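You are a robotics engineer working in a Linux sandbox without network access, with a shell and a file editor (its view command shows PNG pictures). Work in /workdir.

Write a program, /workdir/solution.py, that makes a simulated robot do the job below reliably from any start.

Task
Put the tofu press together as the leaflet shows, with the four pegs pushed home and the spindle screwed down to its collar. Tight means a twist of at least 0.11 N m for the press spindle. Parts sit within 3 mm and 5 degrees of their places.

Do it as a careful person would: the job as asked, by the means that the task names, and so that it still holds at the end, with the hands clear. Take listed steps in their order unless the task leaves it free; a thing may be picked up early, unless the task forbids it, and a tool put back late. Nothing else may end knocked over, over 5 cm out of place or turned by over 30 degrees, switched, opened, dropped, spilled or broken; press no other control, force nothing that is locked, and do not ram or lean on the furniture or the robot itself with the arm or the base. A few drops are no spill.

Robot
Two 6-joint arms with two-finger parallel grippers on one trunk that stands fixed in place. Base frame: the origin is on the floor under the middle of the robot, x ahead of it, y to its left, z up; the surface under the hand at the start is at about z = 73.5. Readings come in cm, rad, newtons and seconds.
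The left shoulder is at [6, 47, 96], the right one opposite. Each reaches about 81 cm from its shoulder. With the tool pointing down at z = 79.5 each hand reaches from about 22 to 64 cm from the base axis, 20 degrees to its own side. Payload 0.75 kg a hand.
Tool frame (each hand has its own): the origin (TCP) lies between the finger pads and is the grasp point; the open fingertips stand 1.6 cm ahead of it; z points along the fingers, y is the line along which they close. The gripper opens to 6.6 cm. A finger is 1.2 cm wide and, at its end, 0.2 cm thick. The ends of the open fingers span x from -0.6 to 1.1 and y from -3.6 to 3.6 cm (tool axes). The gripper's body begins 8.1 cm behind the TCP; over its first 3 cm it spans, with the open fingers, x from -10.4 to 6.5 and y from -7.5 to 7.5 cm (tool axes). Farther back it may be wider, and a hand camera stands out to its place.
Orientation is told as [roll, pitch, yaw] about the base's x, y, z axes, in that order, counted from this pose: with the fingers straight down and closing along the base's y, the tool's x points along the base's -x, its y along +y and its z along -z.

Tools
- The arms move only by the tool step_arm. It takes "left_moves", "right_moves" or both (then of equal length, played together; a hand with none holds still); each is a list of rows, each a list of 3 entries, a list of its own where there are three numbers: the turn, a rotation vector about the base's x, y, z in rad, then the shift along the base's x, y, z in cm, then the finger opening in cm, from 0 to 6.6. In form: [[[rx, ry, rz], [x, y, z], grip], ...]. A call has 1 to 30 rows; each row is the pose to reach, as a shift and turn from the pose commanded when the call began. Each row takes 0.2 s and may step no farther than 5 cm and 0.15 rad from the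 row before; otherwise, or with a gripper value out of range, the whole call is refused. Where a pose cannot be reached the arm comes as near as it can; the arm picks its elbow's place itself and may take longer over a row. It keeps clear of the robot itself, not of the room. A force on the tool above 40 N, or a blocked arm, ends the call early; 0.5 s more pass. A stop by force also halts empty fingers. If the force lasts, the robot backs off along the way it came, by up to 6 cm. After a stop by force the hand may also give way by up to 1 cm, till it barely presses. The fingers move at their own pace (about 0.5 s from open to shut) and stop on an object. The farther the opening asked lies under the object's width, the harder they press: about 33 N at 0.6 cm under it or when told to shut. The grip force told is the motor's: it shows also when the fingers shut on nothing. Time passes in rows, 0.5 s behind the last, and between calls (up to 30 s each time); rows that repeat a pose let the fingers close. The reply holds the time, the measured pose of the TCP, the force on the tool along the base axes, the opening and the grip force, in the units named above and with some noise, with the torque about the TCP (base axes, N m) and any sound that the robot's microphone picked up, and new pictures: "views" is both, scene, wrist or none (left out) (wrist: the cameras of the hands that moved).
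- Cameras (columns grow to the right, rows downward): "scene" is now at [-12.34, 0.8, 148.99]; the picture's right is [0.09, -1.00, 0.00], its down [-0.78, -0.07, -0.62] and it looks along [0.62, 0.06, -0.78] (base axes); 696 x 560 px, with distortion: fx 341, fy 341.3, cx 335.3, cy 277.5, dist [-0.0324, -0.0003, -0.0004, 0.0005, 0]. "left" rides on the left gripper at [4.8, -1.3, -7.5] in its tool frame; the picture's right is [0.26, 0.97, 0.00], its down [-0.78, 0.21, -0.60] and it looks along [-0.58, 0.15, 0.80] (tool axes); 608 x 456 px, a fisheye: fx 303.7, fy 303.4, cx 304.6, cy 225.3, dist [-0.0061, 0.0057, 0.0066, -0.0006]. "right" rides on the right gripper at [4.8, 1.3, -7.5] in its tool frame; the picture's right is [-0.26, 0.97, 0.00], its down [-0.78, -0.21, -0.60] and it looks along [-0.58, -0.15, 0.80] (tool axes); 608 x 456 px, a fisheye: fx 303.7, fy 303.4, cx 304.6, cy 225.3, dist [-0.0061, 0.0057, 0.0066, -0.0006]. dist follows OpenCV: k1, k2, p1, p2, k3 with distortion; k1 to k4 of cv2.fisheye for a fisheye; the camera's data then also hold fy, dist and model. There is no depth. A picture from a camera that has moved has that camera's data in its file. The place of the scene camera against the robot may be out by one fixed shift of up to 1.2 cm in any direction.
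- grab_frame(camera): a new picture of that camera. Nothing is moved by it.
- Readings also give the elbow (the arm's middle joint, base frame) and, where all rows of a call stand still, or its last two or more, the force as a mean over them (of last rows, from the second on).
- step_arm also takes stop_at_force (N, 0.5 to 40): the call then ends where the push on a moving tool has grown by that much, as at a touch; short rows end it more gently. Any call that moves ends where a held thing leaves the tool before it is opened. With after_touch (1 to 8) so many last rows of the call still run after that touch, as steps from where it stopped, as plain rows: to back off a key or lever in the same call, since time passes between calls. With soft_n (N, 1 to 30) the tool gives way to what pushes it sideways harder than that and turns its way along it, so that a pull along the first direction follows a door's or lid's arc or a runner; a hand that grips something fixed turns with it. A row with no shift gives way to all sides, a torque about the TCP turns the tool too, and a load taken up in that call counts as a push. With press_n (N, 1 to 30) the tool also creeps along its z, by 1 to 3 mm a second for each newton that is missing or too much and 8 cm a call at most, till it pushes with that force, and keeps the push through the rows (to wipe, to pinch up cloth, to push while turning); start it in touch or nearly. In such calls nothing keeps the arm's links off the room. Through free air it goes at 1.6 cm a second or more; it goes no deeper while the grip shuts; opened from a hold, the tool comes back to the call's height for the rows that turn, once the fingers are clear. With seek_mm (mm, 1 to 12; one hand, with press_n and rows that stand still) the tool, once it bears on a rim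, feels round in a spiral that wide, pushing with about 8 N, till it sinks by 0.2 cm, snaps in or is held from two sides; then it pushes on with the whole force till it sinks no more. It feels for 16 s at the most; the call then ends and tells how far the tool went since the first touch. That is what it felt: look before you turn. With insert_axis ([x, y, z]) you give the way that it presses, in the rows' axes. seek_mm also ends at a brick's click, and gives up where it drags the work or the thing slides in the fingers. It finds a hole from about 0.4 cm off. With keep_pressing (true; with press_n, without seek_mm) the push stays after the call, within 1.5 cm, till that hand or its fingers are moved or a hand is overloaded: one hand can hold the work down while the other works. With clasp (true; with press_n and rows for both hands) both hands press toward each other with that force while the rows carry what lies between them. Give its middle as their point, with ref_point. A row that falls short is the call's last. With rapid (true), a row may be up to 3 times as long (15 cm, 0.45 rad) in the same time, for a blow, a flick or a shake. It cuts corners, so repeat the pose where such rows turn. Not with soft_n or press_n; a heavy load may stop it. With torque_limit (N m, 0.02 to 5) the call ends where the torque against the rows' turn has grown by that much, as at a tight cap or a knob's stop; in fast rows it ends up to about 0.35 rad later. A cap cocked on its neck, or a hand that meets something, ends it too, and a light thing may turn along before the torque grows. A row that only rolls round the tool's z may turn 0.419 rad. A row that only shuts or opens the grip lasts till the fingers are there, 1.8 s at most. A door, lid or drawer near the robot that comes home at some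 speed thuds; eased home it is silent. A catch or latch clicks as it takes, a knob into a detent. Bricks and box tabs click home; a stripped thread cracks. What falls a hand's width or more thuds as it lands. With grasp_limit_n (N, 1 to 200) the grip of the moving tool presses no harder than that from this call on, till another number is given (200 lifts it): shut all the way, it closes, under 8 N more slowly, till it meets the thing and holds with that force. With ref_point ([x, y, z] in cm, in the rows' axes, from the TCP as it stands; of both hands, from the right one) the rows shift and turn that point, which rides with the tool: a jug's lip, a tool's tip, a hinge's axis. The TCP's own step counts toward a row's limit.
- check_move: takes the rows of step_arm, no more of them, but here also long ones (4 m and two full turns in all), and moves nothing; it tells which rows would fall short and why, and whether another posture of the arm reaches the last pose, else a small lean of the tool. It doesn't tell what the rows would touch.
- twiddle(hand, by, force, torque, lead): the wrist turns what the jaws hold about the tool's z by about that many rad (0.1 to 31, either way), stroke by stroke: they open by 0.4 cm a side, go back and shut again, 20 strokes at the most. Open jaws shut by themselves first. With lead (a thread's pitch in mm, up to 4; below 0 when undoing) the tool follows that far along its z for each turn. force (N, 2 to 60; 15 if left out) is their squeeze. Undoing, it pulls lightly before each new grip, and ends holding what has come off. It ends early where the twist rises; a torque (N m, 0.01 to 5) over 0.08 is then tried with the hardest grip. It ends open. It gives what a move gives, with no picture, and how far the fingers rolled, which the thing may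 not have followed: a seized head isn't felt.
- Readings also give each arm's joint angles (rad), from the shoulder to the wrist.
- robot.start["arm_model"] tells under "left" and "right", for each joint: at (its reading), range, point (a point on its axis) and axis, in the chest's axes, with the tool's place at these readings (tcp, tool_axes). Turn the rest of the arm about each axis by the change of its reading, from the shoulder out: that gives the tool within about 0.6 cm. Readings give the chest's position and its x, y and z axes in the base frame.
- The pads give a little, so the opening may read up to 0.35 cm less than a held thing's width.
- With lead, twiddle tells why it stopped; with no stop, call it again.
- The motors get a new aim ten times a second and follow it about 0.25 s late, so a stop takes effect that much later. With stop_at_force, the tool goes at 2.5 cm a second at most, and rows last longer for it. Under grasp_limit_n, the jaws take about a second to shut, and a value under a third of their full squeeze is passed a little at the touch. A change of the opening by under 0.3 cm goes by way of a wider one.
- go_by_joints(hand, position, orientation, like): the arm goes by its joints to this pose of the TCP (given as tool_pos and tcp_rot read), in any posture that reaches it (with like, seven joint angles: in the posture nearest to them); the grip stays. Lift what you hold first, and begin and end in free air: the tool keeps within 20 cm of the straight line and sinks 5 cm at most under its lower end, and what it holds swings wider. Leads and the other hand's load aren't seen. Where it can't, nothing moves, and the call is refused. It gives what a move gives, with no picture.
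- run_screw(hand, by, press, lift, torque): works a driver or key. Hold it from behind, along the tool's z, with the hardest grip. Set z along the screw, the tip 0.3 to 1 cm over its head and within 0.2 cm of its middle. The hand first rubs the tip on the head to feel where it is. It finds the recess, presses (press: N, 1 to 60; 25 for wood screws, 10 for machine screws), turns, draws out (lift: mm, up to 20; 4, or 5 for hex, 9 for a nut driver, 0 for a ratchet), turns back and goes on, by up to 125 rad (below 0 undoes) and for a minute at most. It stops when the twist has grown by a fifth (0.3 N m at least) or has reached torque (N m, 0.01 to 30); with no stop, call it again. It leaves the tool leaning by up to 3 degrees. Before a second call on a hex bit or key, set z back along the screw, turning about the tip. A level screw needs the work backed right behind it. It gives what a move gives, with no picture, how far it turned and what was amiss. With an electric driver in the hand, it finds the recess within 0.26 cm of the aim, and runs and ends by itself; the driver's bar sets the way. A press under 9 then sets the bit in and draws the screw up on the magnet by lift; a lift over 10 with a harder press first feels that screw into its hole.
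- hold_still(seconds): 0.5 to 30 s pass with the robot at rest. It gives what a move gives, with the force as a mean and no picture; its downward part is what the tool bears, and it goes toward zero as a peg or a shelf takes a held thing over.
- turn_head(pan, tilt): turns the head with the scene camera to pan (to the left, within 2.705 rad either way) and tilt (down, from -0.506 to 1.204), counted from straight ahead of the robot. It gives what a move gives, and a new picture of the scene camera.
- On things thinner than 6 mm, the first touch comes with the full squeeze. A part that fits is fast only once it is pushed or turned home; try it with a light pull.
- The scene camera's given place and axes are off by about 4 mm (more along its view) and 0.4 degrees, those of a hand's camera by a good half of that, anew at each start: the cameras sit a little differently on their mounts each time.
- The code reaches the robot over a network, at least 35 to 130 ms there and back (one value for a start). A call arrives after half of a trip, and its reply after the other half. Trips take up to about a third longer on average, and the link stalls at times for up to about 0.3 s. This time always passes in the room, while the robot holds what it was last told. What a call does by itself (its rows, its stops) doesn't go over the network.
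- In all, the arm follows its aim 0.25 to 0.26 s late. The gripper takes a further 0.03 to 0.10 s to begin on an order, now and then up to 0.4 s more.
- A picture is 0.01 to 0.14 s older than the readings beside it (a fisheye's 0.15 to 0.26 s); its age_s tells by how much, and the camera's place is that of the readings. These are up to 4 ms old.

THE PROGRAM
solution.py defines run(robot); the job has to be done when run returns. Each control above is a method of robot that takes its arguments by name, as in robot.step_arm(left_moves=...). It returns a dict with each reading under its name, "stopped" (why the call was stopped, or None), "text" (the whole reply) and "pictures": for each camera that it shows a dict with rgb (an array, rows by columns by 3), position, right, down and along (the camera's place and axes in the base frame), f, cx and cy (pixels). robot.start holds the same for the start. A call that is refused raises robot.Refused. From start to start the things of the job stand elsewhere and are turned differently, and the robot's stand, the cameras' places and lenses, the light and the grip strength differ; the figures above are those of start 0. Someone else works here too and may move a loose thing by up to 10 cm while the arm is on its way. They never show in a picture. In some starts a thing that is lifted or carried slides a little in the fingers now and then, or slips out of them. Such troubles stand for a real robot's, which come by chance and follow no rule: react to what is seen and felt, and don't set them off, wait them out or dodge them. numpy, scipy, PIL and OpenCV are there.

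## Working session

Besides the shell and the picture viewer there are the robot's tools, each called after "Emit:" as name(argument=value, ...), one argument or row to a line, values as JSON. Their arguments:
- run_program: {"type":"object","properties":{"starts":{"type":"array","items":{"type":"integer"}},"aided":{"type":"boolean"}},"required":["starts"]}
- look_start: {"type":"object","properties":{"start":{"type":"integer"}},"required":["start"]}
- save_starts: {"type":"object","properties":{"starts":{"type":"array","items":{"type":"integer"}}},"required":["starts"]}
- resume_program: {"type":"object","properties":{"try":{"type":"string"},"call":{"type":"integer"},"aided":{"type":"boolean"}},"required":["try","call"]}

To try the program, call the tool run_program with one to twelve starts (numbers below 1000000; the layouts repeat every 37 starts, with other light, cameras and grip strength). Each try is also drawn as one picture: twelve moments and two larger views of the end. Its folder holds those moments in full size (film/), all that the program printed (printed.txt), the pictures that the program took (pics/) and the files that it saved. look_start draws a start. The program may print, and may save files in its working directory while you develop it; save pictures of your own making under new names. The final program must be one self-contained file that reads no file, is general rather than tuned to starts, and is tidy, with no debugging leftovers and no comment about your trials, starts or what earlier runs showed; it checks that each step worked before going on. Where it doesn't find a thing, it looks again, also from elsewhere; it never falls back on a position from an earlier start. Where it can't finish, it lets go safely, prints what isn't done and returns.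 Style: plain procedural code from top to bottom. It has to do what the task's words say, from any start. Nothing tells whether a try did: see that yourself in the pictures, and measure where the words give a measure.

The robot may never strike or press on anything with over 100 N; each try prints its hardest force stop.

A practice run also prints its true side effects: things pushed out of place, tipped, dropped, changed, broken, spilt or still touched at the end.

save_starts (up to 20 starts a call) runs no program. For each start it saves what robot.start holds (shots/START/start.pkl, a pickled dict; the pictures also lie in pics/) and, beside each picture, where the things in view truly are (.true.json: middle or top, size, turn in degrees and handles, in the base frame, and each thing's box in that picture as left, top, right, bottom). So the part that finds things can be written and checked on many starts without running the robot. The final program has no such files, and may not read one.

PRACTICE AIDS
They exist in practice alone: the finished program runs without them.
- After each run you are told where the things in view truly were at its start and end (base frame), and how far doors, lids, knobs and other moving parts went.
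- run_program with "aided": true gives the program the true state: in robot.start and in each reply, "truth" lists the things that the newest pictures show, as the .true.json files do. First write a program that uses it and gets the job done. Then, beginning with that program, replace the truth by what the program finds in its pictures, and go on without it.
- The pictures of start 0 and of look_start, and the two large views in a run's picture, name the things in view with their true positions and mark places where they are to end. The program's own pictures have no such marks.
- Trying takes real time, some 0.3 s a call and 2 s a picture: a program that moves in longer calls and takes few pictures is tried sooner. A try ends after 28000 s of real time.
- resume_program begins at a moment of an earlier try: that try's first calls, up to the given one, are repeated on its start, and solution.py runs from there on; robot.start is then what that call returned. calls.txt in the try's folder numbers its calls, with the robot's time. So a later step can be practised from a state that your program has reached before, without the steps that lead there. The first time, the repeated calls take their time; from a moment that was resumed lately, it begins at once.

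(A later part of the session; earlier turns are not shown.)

Emit:
run_program(
  starts=[239,252,1000,1001,1002,1003,1004,1005,1006,1007,1008,1009],
)

```text
start 239: the program ran to its end; ended at 1591 s after 1216 calls; force stops 0; side effects: none; picture: runs/019_start239/film.png
truly, at the start (base frame, cm): press bed middle [48.0, 2.5, 77.5], turned -90.0 degrees; long mould side middle [46.0, 43.5, 78.0], turned 0.0 degrees; short mould side middle [46.0, 34.5, 78.0], turned 0.0 degrees; drain slat middle [64.1, -23.3, 75.5], turned 170.0 degrees; press upright middle [63.5, -5.3, 83.5], turned 36.0 degrees; long mould side middle [46.0, 39.0, 78.0], turned 0.0 degrees; short mould side middle [46.0, 30.0, 78.0], turned 0.0 degrees; drain slat middle [46.2, -22.3, 75.5], turned 23.0 degrees; press upright middle [59.9, -30.7, 83.5], turned 52.0 degrees; locking peg middle [34.7, -17.5, 76.4], turned -90.0 degrees; locking peg middle [34.7, -22.5, 76.4], turned -90.0 degrees; locking peg middle [34.7, -27.5, 76.4], turned -90.0 degrees; locking peg middle [34.7, -32.5, 76.4], turned -90.0 degrees; press lid middle [33.8, 2.5, 77.3], turned -90.0 degrees; round pressure block middle [55.9, -39.0, 76.7], turned -17.0 degrees; press beam middle [46.0, 23.0, 75.8], turned 0.0 degrees
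truly, at the end (base frame, cm): press bed middle [48.0, 2.5, 77.5], turned -90.0 degrees; long mould side middle [43.0, 2.4, 79.7], turned -90.0 degrees; short mould side middle [48.1, 9.0, 79.7], turned -180.0 degrees; press upright middle [48.0, -9.0, 85.5], turned 90.0 degrees; long mould side middle [53.1, 2.5, 79.7], turned 90.0 degrees; short mould side middle [48.0, -4.1, 79.7], turned 0.0 degrees; press upright middle [48.0, 14.0, 85.5], turned 90.0 degrees; locking peg middle [47.3, 14.0, 78.7], turned -81.0 degrees; locking peg middle [47.3, -9.0, 78.7], turned 90.0 degrees; locking peg middle [47.4, 14.0, 92.4], turned 87.0 degrees; locking peg middle [47.4, -9.0, 92.4], turned -77.0 degrees; press lid middle [48.1, 2.6, 80.9], turned -90.0 degrees; round pressure block middle [48.0, 2.5, 84.5], turned 156.0 degrees; press beam middle [48.0, 2.5, 90.8], turned 90.0 degrees; press spindle middle [48.0, 2.5, 91.0], turned -38.0 degrees
The press is put together.

start 252: the program ran to its end; ended at 1945 s after 1400 calls; force stops 0; side effects: none; picture: runs/019_start252/film.png
truly, at the start (base frame, cm): press bed middle [48.0, 2.5, 77.5], turned -90.0 degrees; long mould side middle [46.0, 43.5, 78.0], turned 0.0 degrees; short mould side middle [46.0, 34.5, 78.0], turned 0.0 degrees; drain slat middle [33.9, -10.1, 75.5], turned 96.0 degrees; press upright middle [65.4, -36.9, 83.5], turned 33.0 degrees; long mould side middle [46.0, 39.0, 78.0], turned 0.0 degrees; short mould side middle [46.0, 30.0, 78.0], turned 0.0 degrees; drain slat middle [62.2, -4.6, 75.5], turned 71.0 degrees; press upright middle [55.4, -42.0, 83.5], turned 10.0 degrees; locking peg middle [34.7, -17.5, 76.4], turned -90.0 degrees; locking peg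 middle [34.7, -22.5, 76.4], turned -90.0 degrees; locking peg middle [34.7, -27.5, 76.4], turned -90.0 degrees; locking peg middle [34.7, -32.5, 76.4], turned -90.0 degrees; press lid middle [32.8, 5.8, 77.3], turned 96.0 degrees; round pressure block middle [38.6, -40.7, 76.7], turned -12.0 degrees; press beam middle [46.0, 23.0, 75.8], turned 0.0 degrees
truly, at the end (base frame, cm): press bed middle [48.1, 2.5, 77.5], turned -90.0 degrees; long mould side middle [53.2, 2.4, 79.7], turned 90.0 degrees; short mould side middle [48.2, 9.0, 79.7], turned 180.0 degrees; press upright middle [48.0, -9.0, 85.5], turned 90.0 degrees; long mould side middle [43.1, 2.5, 79.7], turned -90.0 degrees; short mould side middle [48.1, -4.2, 79.7], turned 180.0 degrees; press upright middle [48.2, 14.0, 85.5], turned -90.0 degrees; locking peg middle [47.5, 14.0, 78.7], turned 92.0 degrees; locking peg middle [47.4, -9.0, 78.7], turned -84.0 degrees; locking peg middle [47.4, -9.0, 92.4], turned 74.0 degrees; locking peg middle [47.5, 14.0, 92.4], turned 94.0 degrees; press lid middle [48.1, 2.6, 80.9], turned 90.0 degrees; round pressure block middle [48.1, 2.7, 84.5], turned 170.0 degrees; press beam middle [48.1, 2.5, 90.8], turned 90.0 degrees; press spindle middle [48.1, 2.5, 91.0], turned -166.0 degrees
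The press is put together.

start 1000: the program ran to its end; ended at 1965 s after 1407 calls; force stops 1, the hardest at 50 N; side effects: none; picture: runs/019_start1000/film.png
truly, at the start (base frame, cm): press bed middle [48.0, 2.5, 77.5], turned -90.0 degrees; long mould side middle [46.0, 43.5, 78.0], turned 0.0 degrees; short mould side middle [46.0, 34.5, 78.0], turned 0.0 degrees; drain slat middle [64.9, -12.4, 75.5], turned -9.0 degrees; press upright middle [54.6, -22.6, 83.5], turned -22.0 degrees; long mould side middle [46.0, 39.0, 78.0], turned 0.0 degrees; short mould side middle [46.0, 30.0, 78.0], turned 0.0 degrees; drain slat middle [44.7, -24.6, 75.5], turned -119.0 degrees; press upright middle [32.9, -39.7, 83.5], turned -53.0 degrees; locking peg middle [34.7, -17.5, 76.4], turned -90.0 degrees; locking peg middle [34.7, -22.5, 76.4], turned -90.0 degrees; locking peg middle [34.7, -27.5, 76.4], turned -90.0 degrees; locking peg middle [34.7, -32.5, 76.4], turned -90.0 degrees; press lid middle [33.8, 2.5, 77.3], turned -90.0 degrees; round pressure block middle [40.8, -37.4, 76.7], turned 25.0 degrees; press beam middle [46.0, 23.0, 75.8], turned 0.0 degrees
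truly, at the end (base frame, cm): press bed middle [42.5, 12.5, 77.5], turned -66.0 degrees; long mould side middle [47.2, 14.5, 79.7], turned 114.0 degrees; short mould side middle [40.0, 18.5, 79.7], turned -156.0 degrees; press upright middle [37.9, 23.1, 85.5], turned 114.0 degrees; long mould side middle [38.0, 10.5, 79.7], turned -66.0 degrees; short mould side middle [45.2, 6.5, 79.7], turned 24.0 degrees; press upright middle [47.1, 2.0, 85.5], turned 114.0 degrees; locking peg middle [37.2, 22.8, 78.7], turned 113.0 degrees; locking peg middle [46.5, 1.8, 92.4], turned 113.0 degrees; locking peg middle [46.6, 1.8, 78.7], turned 113.0 degrees; locking peg middle [37.3, 22.8, 92.4], turned 114.0 degrees; press lid middle [42.7, 12.5, 80.9], turned -66.0 degrees; round pressure block middle [42.7, 12.5, 84.5], turned -115.0 degrees; press beam middle [42.5, 12.5, 90.8], turned 114.0 degrees; press spindle middle [42.5, 12.5, 91.0], turned -83.0 degrees
slat 1: the slat is out of reach
spindle: the left arm was stopped: stopped in row 29 (left hand): the force on the tool passed its limit at 50 N (the readings are from after the stop); the commanded pose is now the measured one
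spindle: the left hand missed the spindle
spindle: the left hand missed the spindle
spindle: the left hand missed the spindle
spindle: the left hand missed the spindle
The press is put together.

start 1001: the program ran to its end; ended at 1559 s after 1168 calls; force stops 0; side effects: none; picture: runs/019_start1001/film.png
truly, at the start (base frame, cm): press bed middle [48.0, 2.5, 77.5], turned -90.0 degrees; long mould side middle [46.0, 43.5, 78.0], turned 0.0 degrees; short mould side middle [46.0, 34.5, 78.0], turned 0.0 degrees; drain slat middle [45.0, -18.5, 75.5], turned -90.0 degrees; press upright middle [32.2, -37.9, 83.5], turned 172.0 degrees; long mould side middle [46.0, 39.0, 78.0], turned 0.0 degrees; short mould side middle [46.0, 30.0, 78.0], turned 0.0 degrees; drain slat middle [65.5, -39.0, 75.5], turned -4.0 degrees; press upright middle [67.1, -22.3, 83.5], turned -173.0 degrees; locking peg middle [34.7, -17.5, 76.4], turned -90.0 degrees; locking peg middle [34.7, -22.5, 76.4], turned -90.0 degrees; locking peg middle [34.7, -27.5, 76.4], turned -90.0 degrees; locking peg middle [34.7, -32.5, 76.4], turned -90.0 degrees; press lid middle [33.8, 2.5, 77.3], turned -90.0 degrees; round pressure block middle [37.5, -37.6, 76.7], turned -28.0 degrees; press beam middle [46.0, 23.0, 75.8], turned 0.0 degrees
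truly, at the end (base frame, cm): press bed middle [48.1, 2.5, 77.5], turned -90.0 degrees; long mould side middle [53.2, 2.5, 79.7], turned 89.0 degrees; short mould side middle [48.2, 9.1, 79.7], turned 180.0 degrees; press upright middle [48.1, -9.1, 85.5], turned 90.0 degrees; long mould side middle [43.1, 2.6, 79.7], turned -90.0 degrees; short mould side middle [48.1, -4.1, 79.7], turned 180.0 degrees; press upright middle [48.1, 13.9, 85.5], turned -90.0 degrees; locking peg middle [47.5, 13.9, 78.6], turned 90.0 degrees; locking peg middle [47.5, -9.0, 92.4], turned 89.0 degrees; locking peg middle [47.3, 13.9, 92.4], turned 75.0 degrees; locking peg middle [47.4, -9.1, 78.7], turned 90.0 degrees; press lid middle [48.2, 2.6, 80.9], turned -91.0 degrees; round pressure block middle [48.1, 2.5, 84.5], turned 158.0 degrees; press beam middle [48.1, 2.5, 90.8], turned 90.0 degrees; press spindle middle [48.1, 2.5, 91.0], turned 121.0 degrees
beam: the beam has moved
The press is put together.

start 1002: the program ran to its end; ended at 1306 s after 948 calls; force stops 0; side effects: none; picture: runs/019_start1002/film.png
truly, at the start (base frame, cm): press bed middle [48.0, 7.5, 77.5], turned -90.0 degrees; long mould side middle [46.0, 48.5, 78.0], turned 0.0 degrees; short mould side middle [46.0, 39.5, 78.0], turned 0.0 degrees; drain slat middle [45.5, -23.1, 75.5], turned 73.0 degrees; press upright middle [31.5, -3.1, 83.5], turned 8.0 degrees; long mould side middle [46.0, 44.0, 78.0], turned 0.0 degrees; short mould side middle [46.0, 35.0, 78.0], turned 0.0 degrees; drain slat middle [31.1, -34.0, 75.5], turned 9.0 degrees; press upright middle [62.8, -32.6, 83.5], turned 167.0 degrees; locking peg middle [34.7, -12.5, 76.4], turned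 -90.0 degrees; locking peg middle [34.7, -17.5, 76.4], turned -90.0 degrees; locking peg middle [34.7, -22.5, 76.4], turned -90.0 degrees; locking peg middle [34.7, -27.5, 76.4], turned -90.0 degrees; press lid middle [32.3, 11.3, 77.3], turned 103.0 degrees; round pressure block middle [63.5, -10.9, 76.7], turned 20.0 degrees; press beam middle [46.0, 28.0, 75.8], turned 0.0 degrees
truly, at the end (base frame, cm): press bed middle [48.1, 7.5, 77.5], turned -90.0 degrees; long mould side middle [53.1, 7.6, 79.7], turned 90.0 degrees; short mould side middle [48.1, 14.1, 79.7], turned -180.0 degrees; press upright middle [48.0, 19.0, 85.5], turned 90.0 degrees; long mould side middle [43.0, 7.6, 79.7], turned -90.0 degrees; short mould side middle [48.0, 1.0, 79.7], turned -180.0 degrees; press upright middle [48.0, -4.0, 85.5], turned -90.0 degrees; locking peg middle [47.3, 19.0, 78.7], turned 92.0 degrees; locking peg middle [47.4, 19.0, 92.4], turned 85.0 degrees; locking peg middle [47.4, -3.9, 78.7], turned 82.0 degrees; locking peg middle [47.4, -4.0, 92.4], turned -76.0 degrees; press lid middle [48.1, 7.5, 80.9], turned 90.0 degrees; round pressure block middle [48.2, 7.5, 84.5], turned 42.0 degrees; press beam middle [48.1, 7.5, 90.8], turned 90.0 degrees; press spindle middle [67.1, -3.7, 76.3], turned 22.0 degrees; red tea towel middle [40.9, -53.8, 76.1], its own corners [[36.4, -57.8, 74.9], [41.6, -63.3, 74.2], [48.1, -54.2, 74.2], [43.4, -42.7, 74.2]], 15% lying open
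beam: the beam has slipped out of the left hand
spindle: the spindle has slipped out of the right hand
spindle: the spindle is out of reach
spindle: the spindle is out of reach
spindle: the spindle is out of reach
spindle: the spindle is out of reach
spindle: the spindle is out of reach
spindle: the spindle is out of reach
spindle: the spindle is out of reach
Not done: spindle, screwing the spindle down

start 1003: the program ran to its end; ended at 1964 s after 1375 calls; force stops 0; side effects: none; picture: runs/019_start1003/film.png
truly, at the start (base frame, cm): press bed middle [58.0, 2.5, 77.5], turned -90.0 degrees; long mould side middle [56.0, 43.5, 78.0], turned 0.0 degrees; short mould side middle [56.0, 34.5, 78.0], turned 0.0 degrees; drain slat middle [59.3, -27.9, 75.5], turned -16.0 degrees; press upright middle [53.1, -29.9, 83.5], turned -5.0 degrees; long mould side middle [56.0, 39.0, 78.0], turned 0.0 degrees; short mould side middle [56.0, 30.0, 78.0], turned 0.0 degrees; drain slat middle [74.4, -24.7, 75.5], turned 57.0 degrees; press upright middle [70.1, -4.6, 83.5], turned -7.0 degrees; locking peg middle [44.7, -17.5, 76.4], turned -90.0 degrees; locking peg middle [44.7, -22.5, 76.4], turned -90.0 degrees; locking peg middle [44.7, -27.5, 76.4], turned -90.0 degrees; locking peg middle [44.7, -32.5, 76.4], turned -90.0 degrees; press lid middle [43.8, 2.5, 77.3], turned -90.0 degrees; round pressure block middle [61.7, -18.2, 76.7], turned 6.0 degrees; press beam middle [56.0, 23.0, 75.8], turned 0.0 degrees
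truly, at the end (base frame, cm): press bed middle [49.5, 4.2, 77.5], turned -87.0 degrees; long mould side middle [44.5, 3.9, 79.7], turned -87.0 degrees; short mould side middle [49.9, -2.4, 79.7], turned -177.0 degrees; press upright middle [50.0, -7.3, 85.5], turned -87.0 degrees; long mould side middle [54.6, 4.4, 79.7], turned -87.0 degrees; short mould side middle [49.2, 10.7, 79.7], turned 3.0 degrees; press upright middle [48.9, 15.6, 85.5], turned -87.0 degrees; locking peg middle [48.2, 15.6, 78.7], turned -76.0 degrees; locking peg middle [49.4, -7.4, 78.6], turned -87.0 degrees; locking peg middle [48.2, 15.6, 92.4], turned 78.0 degrees; locking peg middle [49.4, -7.4, 92.4], turned 98.0 degrees; press lid middle [49.5, 4.2, 80.9], turned 93.0 degrees; round pressure block middle [49.5, 4.2, 84.5], turned -24.0 degrees; press beam middle [49.5, 4.2, 90.8], turned -87.0 degrees; press spindle middle [49.5, 4.2, 91.0], turned -56.0 degrees
making room: the bed is out of reach
right slat: the slat is no longer where it was
The press is put together.

start 1004: the program ran to its end; ended at 1765 s after 1282 calls; force stops 0; side effects: none; picture: runs/019_start1004/film.png
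truly, at the start (base frame, cm): press bed middle [50.6, -2.0, 77.5], turned 95.0 degrees; long mould side middle [46.0, 43.5, 78.0], turned 0.0 degrees; short mould side middle [46.0, 34.5, 78.0], turned 0.0 degrees; drain slat middle [67.0, -12.5, 75.5], turned 128.0 degrees; press upright middle [48.9, -20.3, 83.5], turned -62.0 degrees; long mould side middle [46.0, 39.0, 78.0], turned 0.0 degrees; short mould side middle [46.0, 30.0, 78.0], turned 0.0 degrees; drain slat middle [37.0, -39.4, 75.5], turned 75.0 degrees; press upright middle [63.5, -33.1, 83.5], turned -33.0 degrees; locking peg middle [34.7, -17.5, 76.4], turned -90.0 degrees; locking peg middle [34.7, -22.5, 76.4], turned -90.0 degrees; locking peg middle [34.7, -27.5, 76.4], turned -90.0 degrees; locking peg middle [34.7, -32.5, 76.4], turned -90.0 degrees; press lid middle [33.8, 2.5, 77.3], turned -90.0 degrees; round pressure block middle [44.2, -29.8, 76.7], turned 11.0 degrees; press beam middle [41.2, 18.8, 75.8], turned -169.0 degrees
truly, at the end (base frame, cm): press bed middle [49.6, -1.2, 77.5], turned 100.0 degrees; long mould side middle [54.6, -0.3, 79.7], turned 100.0 degrees; short mould side middle [48.4, 5.2, 79.7], turned -170.0 degrees; press upright middle [51.6, -12.5, 85.5], turned 100.0 degrees; long mould side middle [44.7, -2.1, 79.7], turned 100.0 degrees; short mould side middle [50.8, -7.7, 79.7], turned -170.0 degrees; press upright middle [47.5, 10.1, 85.5], turned -80.0 degrees; locking peg middle [46.9, 10.1, 78.6], turned -79.0 degrees; locking peg middle [46.9, 10.0, 92.4], turned 84.0 degrees; locking peg middle [51.0, -12.7, 92.4], turned 101.0 degrees; locking peg middle [51.0, -12.7, 78.6], turned -79.0 degrees; press lid middle [49.7, -1.2, 80.9],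 turned -80.0 degrees; round pressure block middle [49.6, -1.2, 84.5], turned 151.0 degrees; press beam middle [49.6, -1.2, 90.8], turned 100.0 degrees; press spindle middle [49.6, -1.2, 91.0], turned 132.0 degrees
Not done: upper left peg

start 1005: the program ran to its end; ended at 1782 s after 1327 calls; force stops 0; side effects: none; picture: runs/019_start1005/film.png
truly, at the start (base frame, cm): press bed middle [48.0, 2.5, 77.5], turned -90.0 degrees; long mould side middle [46.0, 43.5, 78.0], turned 0.0 degrees; short mould side middle [46.0, 34.5, 78.0], turned 0.0 degrees; drain slat middle [51.8, -37.6, 75.5], turned -14.0 degrees; press upright middle [65.8, -41.2, 83.5], turned 72.0 degrees; long mould side middle [46.0, 39.0, 78.0], turned 0.0 degrees; short mould side middle [46.0, 30.0, 78.0], turned 0.0 degrees; drain slat middle [37.7, -37.9, 75.5], turned -92.0 degrees; press upright middle [52.4, -20.3, 83.5], turned 113.0 degrees; locking peg middle [34.7, -17.5, 76.4], turned -90.0 degrees; locking peg middle [34.7, -22.5, 76.4], turned -90.0 degrees; locking peg middle [34.7, -27.5, 76.4], turned -90.0 degrees; locking peg middle [34.7, -32.5, 76.4], turned -90.0 degrees; press lid middle [33.8, 2.5, 77.3], turned -90.0 degrees; round pressure block middle [61.4, -30.4, 76.7], turned -42.0 degrees; press beam middle [46.0, 23.0, 75.8], turned 0.0 degrees
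truly, at the end (base frame, cm): press bed middle [48.0, 2.5, 77.5], turned -90.0 degrees; long mould side middle [53.1, 2.5, 79.7], turned 90.0 degrees; short mould side middle [48.0, 9.0, 79.7], turned -180.0 degrees; press upright middle [47.8, 13.9, 85.5], turned 90.0 degrees; long mould side middle [42.9, 2.5, 79.7], turned -90.0 degrees; short mould side middle [48.0, -4.1, 79.7], turned 0.0 degrees; press upright middle [48.0, -9.0, 85.5], turned 90.0 degrees; locking peg middle [47.1, 13.9, 78.7], turned 95.0 degrees; locking peg middle [47.2, 14.0, 92.4], turned 85.0 degrees; locking peg middle [47.3, -9.1, 78.7], turned 82.0 degrees; locking peg middle [47.3, -9.0, 92.4], turned 76.0 degrees; press lid middle [48.0, 2.5, 80.9], turned -89.0 degrees; round pressure block middle [48.0, 2.5, 84.5], turned 48.0 degrees; press beam middle [47.9, 2.5, 90.8], turned 90.0 degrees; press spindle middle [47.9, 2.5, 91.0], turned -163.0 degrees
The press is put together.

start 1006: the program ran to its end; ended at 1697 s after 1246 calls; force stops 0; side effects: none; picture: runs/019_start1006/film.png
truly, at the start (base frame, cm): press bed middle [48.0, 2.5, 77.5], turned -90.0 degrees; long mould side middle [46.0, 43.5, 78.0], turned 0.0 degrees; short mould side middle [46.0, 34.5, 78.0], turned 0.0 degrees; drain slat middle [65.3, -13.9, 75.5], turned -40.0 degrees; press upright middle [31.5, -39.1, 83.5], turned -15.0 degrees; long mould side middle [46.0, 39.0, 78.0], turned 0.0 degrees; short mould side middle [46.0, 30.0, 78.0], turned 0.0 degrees; drain slat middle [45.3, -19.7, 75.5], turned -40.0 degrees; press upright middle [36.6, -37.7, 83.5], turned -76.0 degrees; locking peg middle [34.7, -17.5, 76.4], turned -90.0 degrees; locking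 peg middle [34.7, -22.5, 76.4], turned -90.0 degrees; locking peg middle [34.7, -27.5, 76.4], turned -90.0 degrees; locking peg middle [34.7, -32.5, 76.4], turned -90.0 degrees; press lid middle [32.8, -0.5, 77.3], turned 1.0 degrees; round pressure block middle [42.2, -39.1, 76.7], turned 169.0 degrees; press beam middle [60.9, 14.2, 75.8], turned -92.0 degrees
truly, at the end (base frame, cm): press bed middle [48.0, 2.5, 77.5], turned -90.0 degrees; long mould side middle [53.1, 2.5, 79.7], turned 90.0 degrees; short mould side middle [48.1, 9.0, 79.7], turned -180.0 degrees; press upright middle [48.0, -9.0, 85.5], turned 90.0 degrees; long mould side middle [43.0, 2.5, 79.7], turned -90.0 degrees; short mould side middle [48.0, -4.0, 79.7], turned -180.0 degrees; press upright middle [48.0, 14.0, 85.5], turned 90.0 degrees; locking peg middle [47.3, 14.0, 78.7], turned -81.0 degrees; locking peg middle [47.3, -8.9, 78.7], turned 87.0 degrees; locking peg middle [47.4, 14.1, 92.4], turned 86.0 degrees; locking peg middle [47.3, -8.9, 92.4], turned 86.0 degrees; press lid middle [48.0, 2.5, 80.9], turned -90.0 degrees; round pressure block middle [48.0, 2.5, 84.5], turned -15.0 degrees; press beam middle [48.0, 2.5, 90.8], turned -90.0 degrees; press spindle middle [48.0, 2.5, 91.0], turned -77.0 degrees
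The press is put together.

start 1007: the program ran to its end; ended at 1485 s after 1106 calls; force stops 0; side effects: none; picture: runs/019_start1007/film.png
truly, at the start (base frame, cm): press bed middle [48.0, 2.5, 77.5], turned -90.0 degrees; long mould side middle [46.0, 43.5, 78.0], turned 0.0 degrees; short mould side middle [46.0, 34.5, 78.0], turned 0.0 degrees; drain slat middle [45.0, -18.5, 75.5], turned -90.0 degrees; press upright middle [67.2, -20.8, 83.5], turned -52.0 degrees; long mould side middle [46.0, 39.0, 78.0], turned 0.0 degrees; short mould side middle [46.0, 30.0, 78.0], turned 0.0 degrees; drain slat middle [47.9, -27.6, 75.5], turned 158.0 degrees; press upright middle [53.2, -16.0, 83.5], turned -143.0 degrees; locking peg middle [34.7, -17.5, 76.4], turned -90.0 degrees; locking peg middle [34.7, -22.5, 76.4], turned -90.0 degrees; locking peg middle [34.7, -27.5, 76.4], turned -90.0 degrees; locking peg middle [34.7, -32.5, 76.4], turned -90.0 degrees; press lid middle [33.7, 5.8, 77.3], turned 88.0 degrees; round pressure block middle [30.3, -12.2, 76.7], turned -55.0 degrees; press beam middle [46.0, 23.0, 75.8], turned 0.0 degrees
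truly, at the end (base frame, cm): press bed middle [48.1, 2.5, 77.5], turned -90.0 degrees; long mould side middle [53.2, 2.4, 79.7], turned 90.0 degrees; short mould side middle [48.1, 9.0, 79.7], turned -180.0 degrees; press upright middle [48.0, 14.0, 85.5], turned 90.0 degrees; long mould side middle [43.1, 2.4, 79.7], turned -90.0 degrees; short mould side middle [48.2, -4.2, 79.7], turned -180.0 degrees; press upright middle [48.1, -9.0, 85.5], turned -90.0 degrees; locking peg middle [47.3, -9.0, 78.7], turned 89.0 degrees; locking peg middle [47.4, -9.0, 92.4], turned 76.0 degrees; locking peg middle [47.3, 14.0, 92.4], turned 75.0 degrees; locking peg middle [47.3, 14.0, 78.7], turned 82.0 degrees; press lid middle [48.0, 2.5, 80.9], turned 90.0 degrees; round pressure block middle [48.0, 2.4, 84.5], turned -58.0 degrees; press beam middle [48.0, 2.5, 90.8], turned 90.0 degrees; press spindle middle [48.0, 2.5, 91.0], turned 120.0 degrees
The press is put together.

start 1008: the program ran to its end; ended at 1785 s after 1320 calls; force stops 0; side effects: none; picture: runs/019_start1008/film.png
truly, at the start (base frame, cm): press bed middle [48.0, 2.5, 77.5], turned -90.0 degrees; long mould side middle [46.0, 43.5, 78.0], turned 0.0 degrees; short mould side middle [46.0, 34.5, 78.0], turned 0.0 degrees; drain slat middle [50.9, -19.8, 75.5], turned 64.0 degrees; press upright middle [29.3, -9.4, 83.5], turned 123.0 degrees; long mould side middle [46.0, 39.0, 78.0], turned 0.0 degrees; short mould side middle [46.0, 30.0, 78.0], turned 0.0 degrees; drain slat middle [64.5, -14.1, 75.5], turned -12.0 degrees; press upright middle [61.7, -26.3, 83.5], turned -18.0 degrees; locking peg middle [34.7, -17.5, 76.4], turned -90.0 degrees; locking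 peg middle [34.7, -22.5, 76.4], turned -90.0 degrees; locking peg middle [34.7, -27.5, 76.4], turned -90.0 degrees; locking peg middle [34.7, -32.5, 76.4], turned -90.0 degrees; press lid middle [33.8, 2.5, 77.3], turned -90.0 degrees; round pressure block middle [34.1, -38.2, 76.7], turned 171.0 degrees; press beam middle [46.0, 23.0, 75.8], turned 0.0 degrees
truly, at the end (base frame, cm): press bed middle [48.2, 2.5, 77.5], turned -91.0 degrees; long mould side middle [53.2, 2.5, 79.7], turned 89.0 degrees; short mould side middle [48.3, 9.1, 79.7], turned 179.0 degrees; press upright middle [48.4, 14.0, 85.5], turned 89.0 degrees; long mould side middle [43.1, 2.6, 79.7], turned -91.0 degrees; short mould side middle [48.0, -4.0, 79.7], turned 179.0 degrees; press upright middle [48.1, -9.0, 85.5], turned 89.0 degrees; locking peg middle [47.6, 14.1, 78.7], turned 87.0 degrees; locking peg middle [47.7, 14.0, 92.4], turned 90.0 degrees; locking peg middle [47.4, -9.0, 78.7], turned -88.0 degrees; locking peg middle [47.4, -9.0, 92.4], turned 77.0 degrees; press lid middle [48.1, 2.5, 80.9], turned -91.0 degrees; round pressure block middle [48.2, 2.5, 84.5], turned -18.0 degrees; press beam middle [48.2, 2.5, 90.8], turned 89.0 degrees; press spindle middle [48.2, 2.5, 91.0], turned 148.0 degrees
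left slat: it has slid too far in the fingers
The press is put together.

start 1009: the program ran to its end; ended at 1543 s after 1163 calls; force stops 0; side effects: none; picture: runs/019_start1009/film.png
truly, at the start (base frame, cm): press bed middle [48.0, 12.5, 77.5], turned -90.0 degrees; long mould side middle [46.0, 53.5, 78.0], turned 0.0 degrees; short mould side middle [46.0, 44.5, 78.0], turned 0.0 degrees; drain slat middle [63.3, 6.3, 75.5], turned -120.0 degrees; press upright middle [50.0, -8.8, 83.5], turned -117.0 degrees; long mould side middle [46.0, 49.0, 78.0], turned 0.0 degrees; short mould side middle [46.0, 40.0, 78.0], turned 0.0 degrees; drain slat middle [65.4, -13.5, 75.5], turned 85.0 degrees; press upright middle [51.1, -24.4, 83.5], turned 177.0 degrees; locking peg middle [34.7, -7.5, 76.4], turned -90.0 degrees; locking peg middle [34.7, -12.5, 76.4], turned -90.0 degrees; locking peg middle [34.7, -17.5, 76.4], turned -90.0 degrees; locking peg middle [34.7, -22.5, 76.4], turned -90.0 degrees; press lid middle [33.2, 14.9, 77.3], turned -85.0 degrees; round pressure block middle [42.1, -16.4, 76.7], turned 43.0 degrees; press beam middle [46.0, 33.0, 75.8], turned 0.0 degrees
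truly, at the end (base frame, cm): press bed middle [48.2, 12.6, 77.5], turned -91.0 degrees; long mould side middle [43.1, 12.6, 79.7], turned -91.0 degrees; short mould side middle [48.3, 19.1, 79.7], turned 179.0 degrees; press upright middle [48.2, 24.1, 85.5], turned -91.0 degrees; long mould side middle [53.2, 12.5, 79.7], turned -91.0 degrees; short mould side middle [48.0, 5.9, 79.7], turned 179.0 degrees; press upright middle [48.0, 1.1, 85.5], turned -91.0 degrees; locking peg middle [47.3, 1.1, 78.7], turned 82.0 degrees; locking peg middle [47.6, 24.0, 92.4], turned 87.0 degrees; locking peg middle [47.6, 24.1, 78.6], turned 89.0 degrees; locking peg middle [47.3, 1.1, 92.4], turned 71.0 degrees; press lid middle [48.2, 12.4, 80.9], turned -92.0 degrees; round pressure block middle [48.2, 12.5, 84.5], turned -137.0 degrees; press beam middle [48.1, 12.6, 90.8], turned -91.0 degrees; press spindle middle [48.1, 12.6, 91.0], turned -111.0 degrees; red tea towel middle [40.9, -48.8, 76.1], its own corners [[36.4, -52.8, 74.9], [41.6, -58.3, 74.2], [48.1, -49.2, 74.2], [43.4, -37.7, 74.2]], 15% lying open
The press is put together.
```

```bash
cd /workdir; cp solution.py old/solution_019.py; ls runs/019_start1000; ls runs/019_start1000/pics | wc -l; grep -n -i "stop" runs/019_start1000/calls.txt | head; sed -n 1,5p runs/019_start1000/calls.txt | cut -c1-300
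```

```text
calls.txt
film
film.png
pics
printed.txt
solution.py
856
1 2.6 s step_arm
2 5.3 s step_arm
3 6.5 s turn_head
4 11.6 s step_arm
5 12.3 s step_arm
```

View /workdir/runs/019_start1000/film.png

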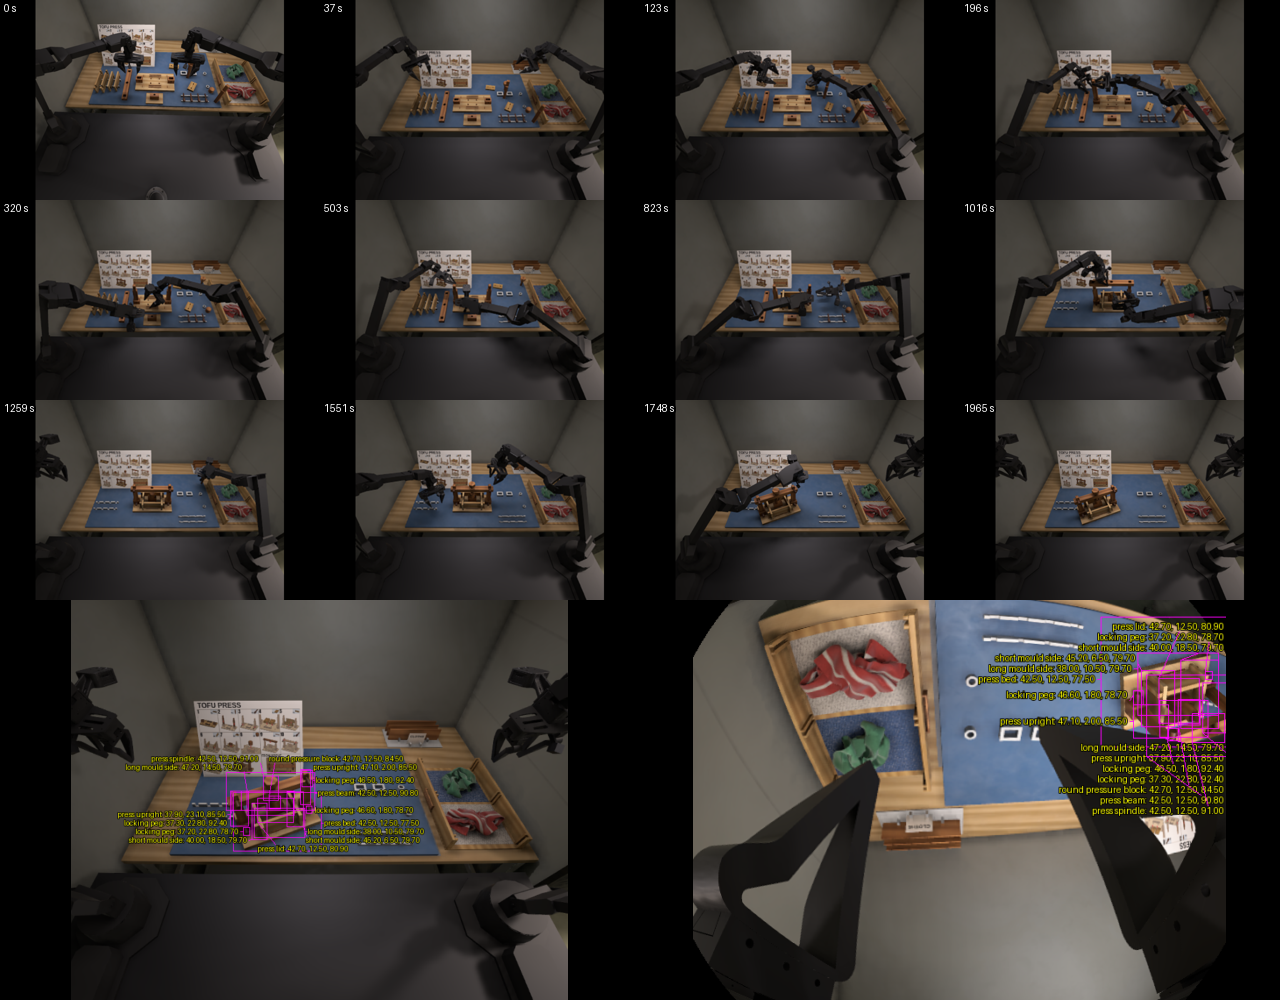

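View /workdir/runs/019_start1002/film.png

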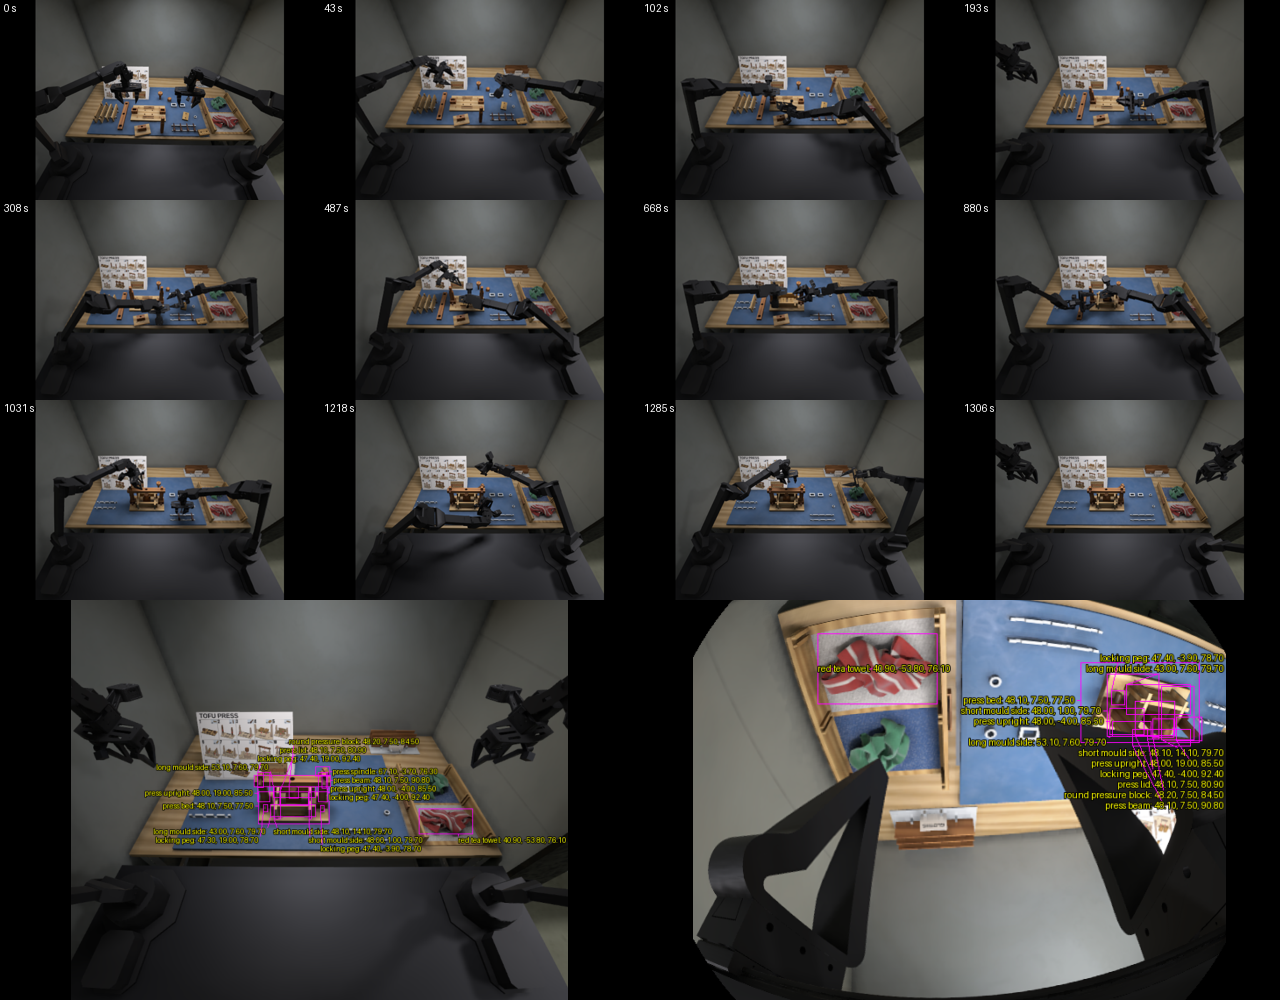

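```bash
cd /workdir/runs/019_start1000; awk '$2>1540 && $2<1800' calls.txt | awk '{printf "%s:%s%s ", $1,$2,($4=="grab_frame"?"G":"")}' | fold -w 200; echo; ls pics | tail -130 | grep png | tr '\n' ' '; cat pics/$(ls pics | grep json | tail -1); ls film
```

```text
1180:1541.1 1181:1542.9 1182:1544.1 1183:1551.0 1184:1553.1 1185:1553.9 1186:1554.0G 1187:1557.8 1188:1558.5 1189:1558.6G 1190:1563.6 1191:1564.4 1192:1564.5G 1193:1572.3 1194:1574.9 1195:1575.7 1196:
1575.8G 1197:1577.0 1198:1578.0 1199:1578.7 1200:1578.8G 1201:1580.7 1202:1582.2 1203:1583.4 1204:1590.5 1205:1591.6 1206:1592.4 1207:1592.5G 1208:1596.5 1209:1597.3 1210:1597.4G 1211:1602.8 1212:1603
.6 1213:1603.7G 1214:1608.1 1215:1608.9 1216:1609.0G 1217:1615.8 1218:1618.4 1219:1619.2 1220:1619.3G 1221:1621.2 1222:1622.2 1223:1623.0 1224:1623.1G 1225:1624.2 1226:1625.9 1227:1629.8 1228:1631.0 1
229:1631.8 1230:1631.8G 1231:1636.1 1232:1636.9 1233:1638.6 1234:1650.4 1235:1656.9 1236:1657.9 1237:1659.1 1238:1659.9 1239:1659.9G 1240:1664.2 1241:1665.9 1242:1674.5 1243:1678.7 1244:1679.9 1245:16
80.7 1246:1680.7G 1247:1687.7 1248:1688.4 1249:1688.5G 1250:1688.6G 1251:1688.7G 1252:1696.4 1253:1700.4 1254:1701.1 1255:1701.2G 1256:1706.7 1257:1707.8 1258:1708.6 1259:1708.7G 1260:1713.0 1261:1713
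.7 1262:1715.1 1263:1716.5 1264:1717.7 1265:1718.5 1266:1718.5G 1267:1718.6G 1268:1718.7G 1269:1729.8 1270:1730.6 1271:1730.6G 1272:1735.8 1273:1736.7 1274:1737.5 1275:1737.6G 1276:1741.9 1277:1742.7 
1278:1744.1 1279:1745.5 1280:1746.9 1281:1747.7 1282:1747.7G 1283:1747.8G 1284:1747.9G 1285:1759.8 1286:1761.2 1287:1762.0 1288:1762.0G 1289:1767.6 1290:1768.5 1291:1769.3 1292:1769.4G 1293:1773.9 129
4:1774.7 1295:1776.2 1296:1778.0 1297:1779.4 1298:1780.2 1299:1780.3G 1300:1780.4G 1301:1780.4G 1302:1792.7 1303:1794.7 1304:1795.5 1305:1795.6G 
799_left.png 800_right.png 803_left.png 804_right.png 807_left.png 808_right.png 812_left.png 813_right.png 817_left.png 821_left.png 831_left.png 832_right.png 840_left.png 841_right.png 847_left.png 848_right.png 854_left.png 855_right.png 859_left.png 860_right.png 863_left.png 864_right.png 867_left.png 868_right.png 871_left.png 872_right.png 876_left.png 877_right.png 880_right.png 884_right.png 893_left.png 894_right.png 898_left.png 899_right.png 908_left.png 909_right.png 916_left.png 917_right.png 920_left.png 921_right.png 924_left.png 925_right.png 928_left.png 929_right.png 932_left.png 933_right.png 936_left.png 937_right.png 942_left.png 943_right.png 946_right.png 951_right.png 958_left.png 959_right.png 963_left.png 964_right.png 974_left.png 975_right.png 981_left.png 982_right.png 988_left.png 989_right.png 995_left.png 996_right.png 999_left.png {"position": [43.25, -2.59, 99.0], "right": [0.3247, -0.765, 0.5562], "down": [-0.9021, -0.0737, 0.4253], "along": [-0.2843, -0.6398, -0.714], "f": 303.7, "cx": 304.6, "cy": 225.3, "fy": 303.4, "dist": [-0.0061, 0.0057, 0.0066, -0.0006], "model": "fisheye", "age_s": 0.174}00_0s.png
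01_37s.png
02_123s.png
03_196s.png
04_320s.png
05_503s.png
06_823s.png
07_1016s.png
08_1259s.png
09_1551s.png
10_1748s.png
11_1965s.png
```

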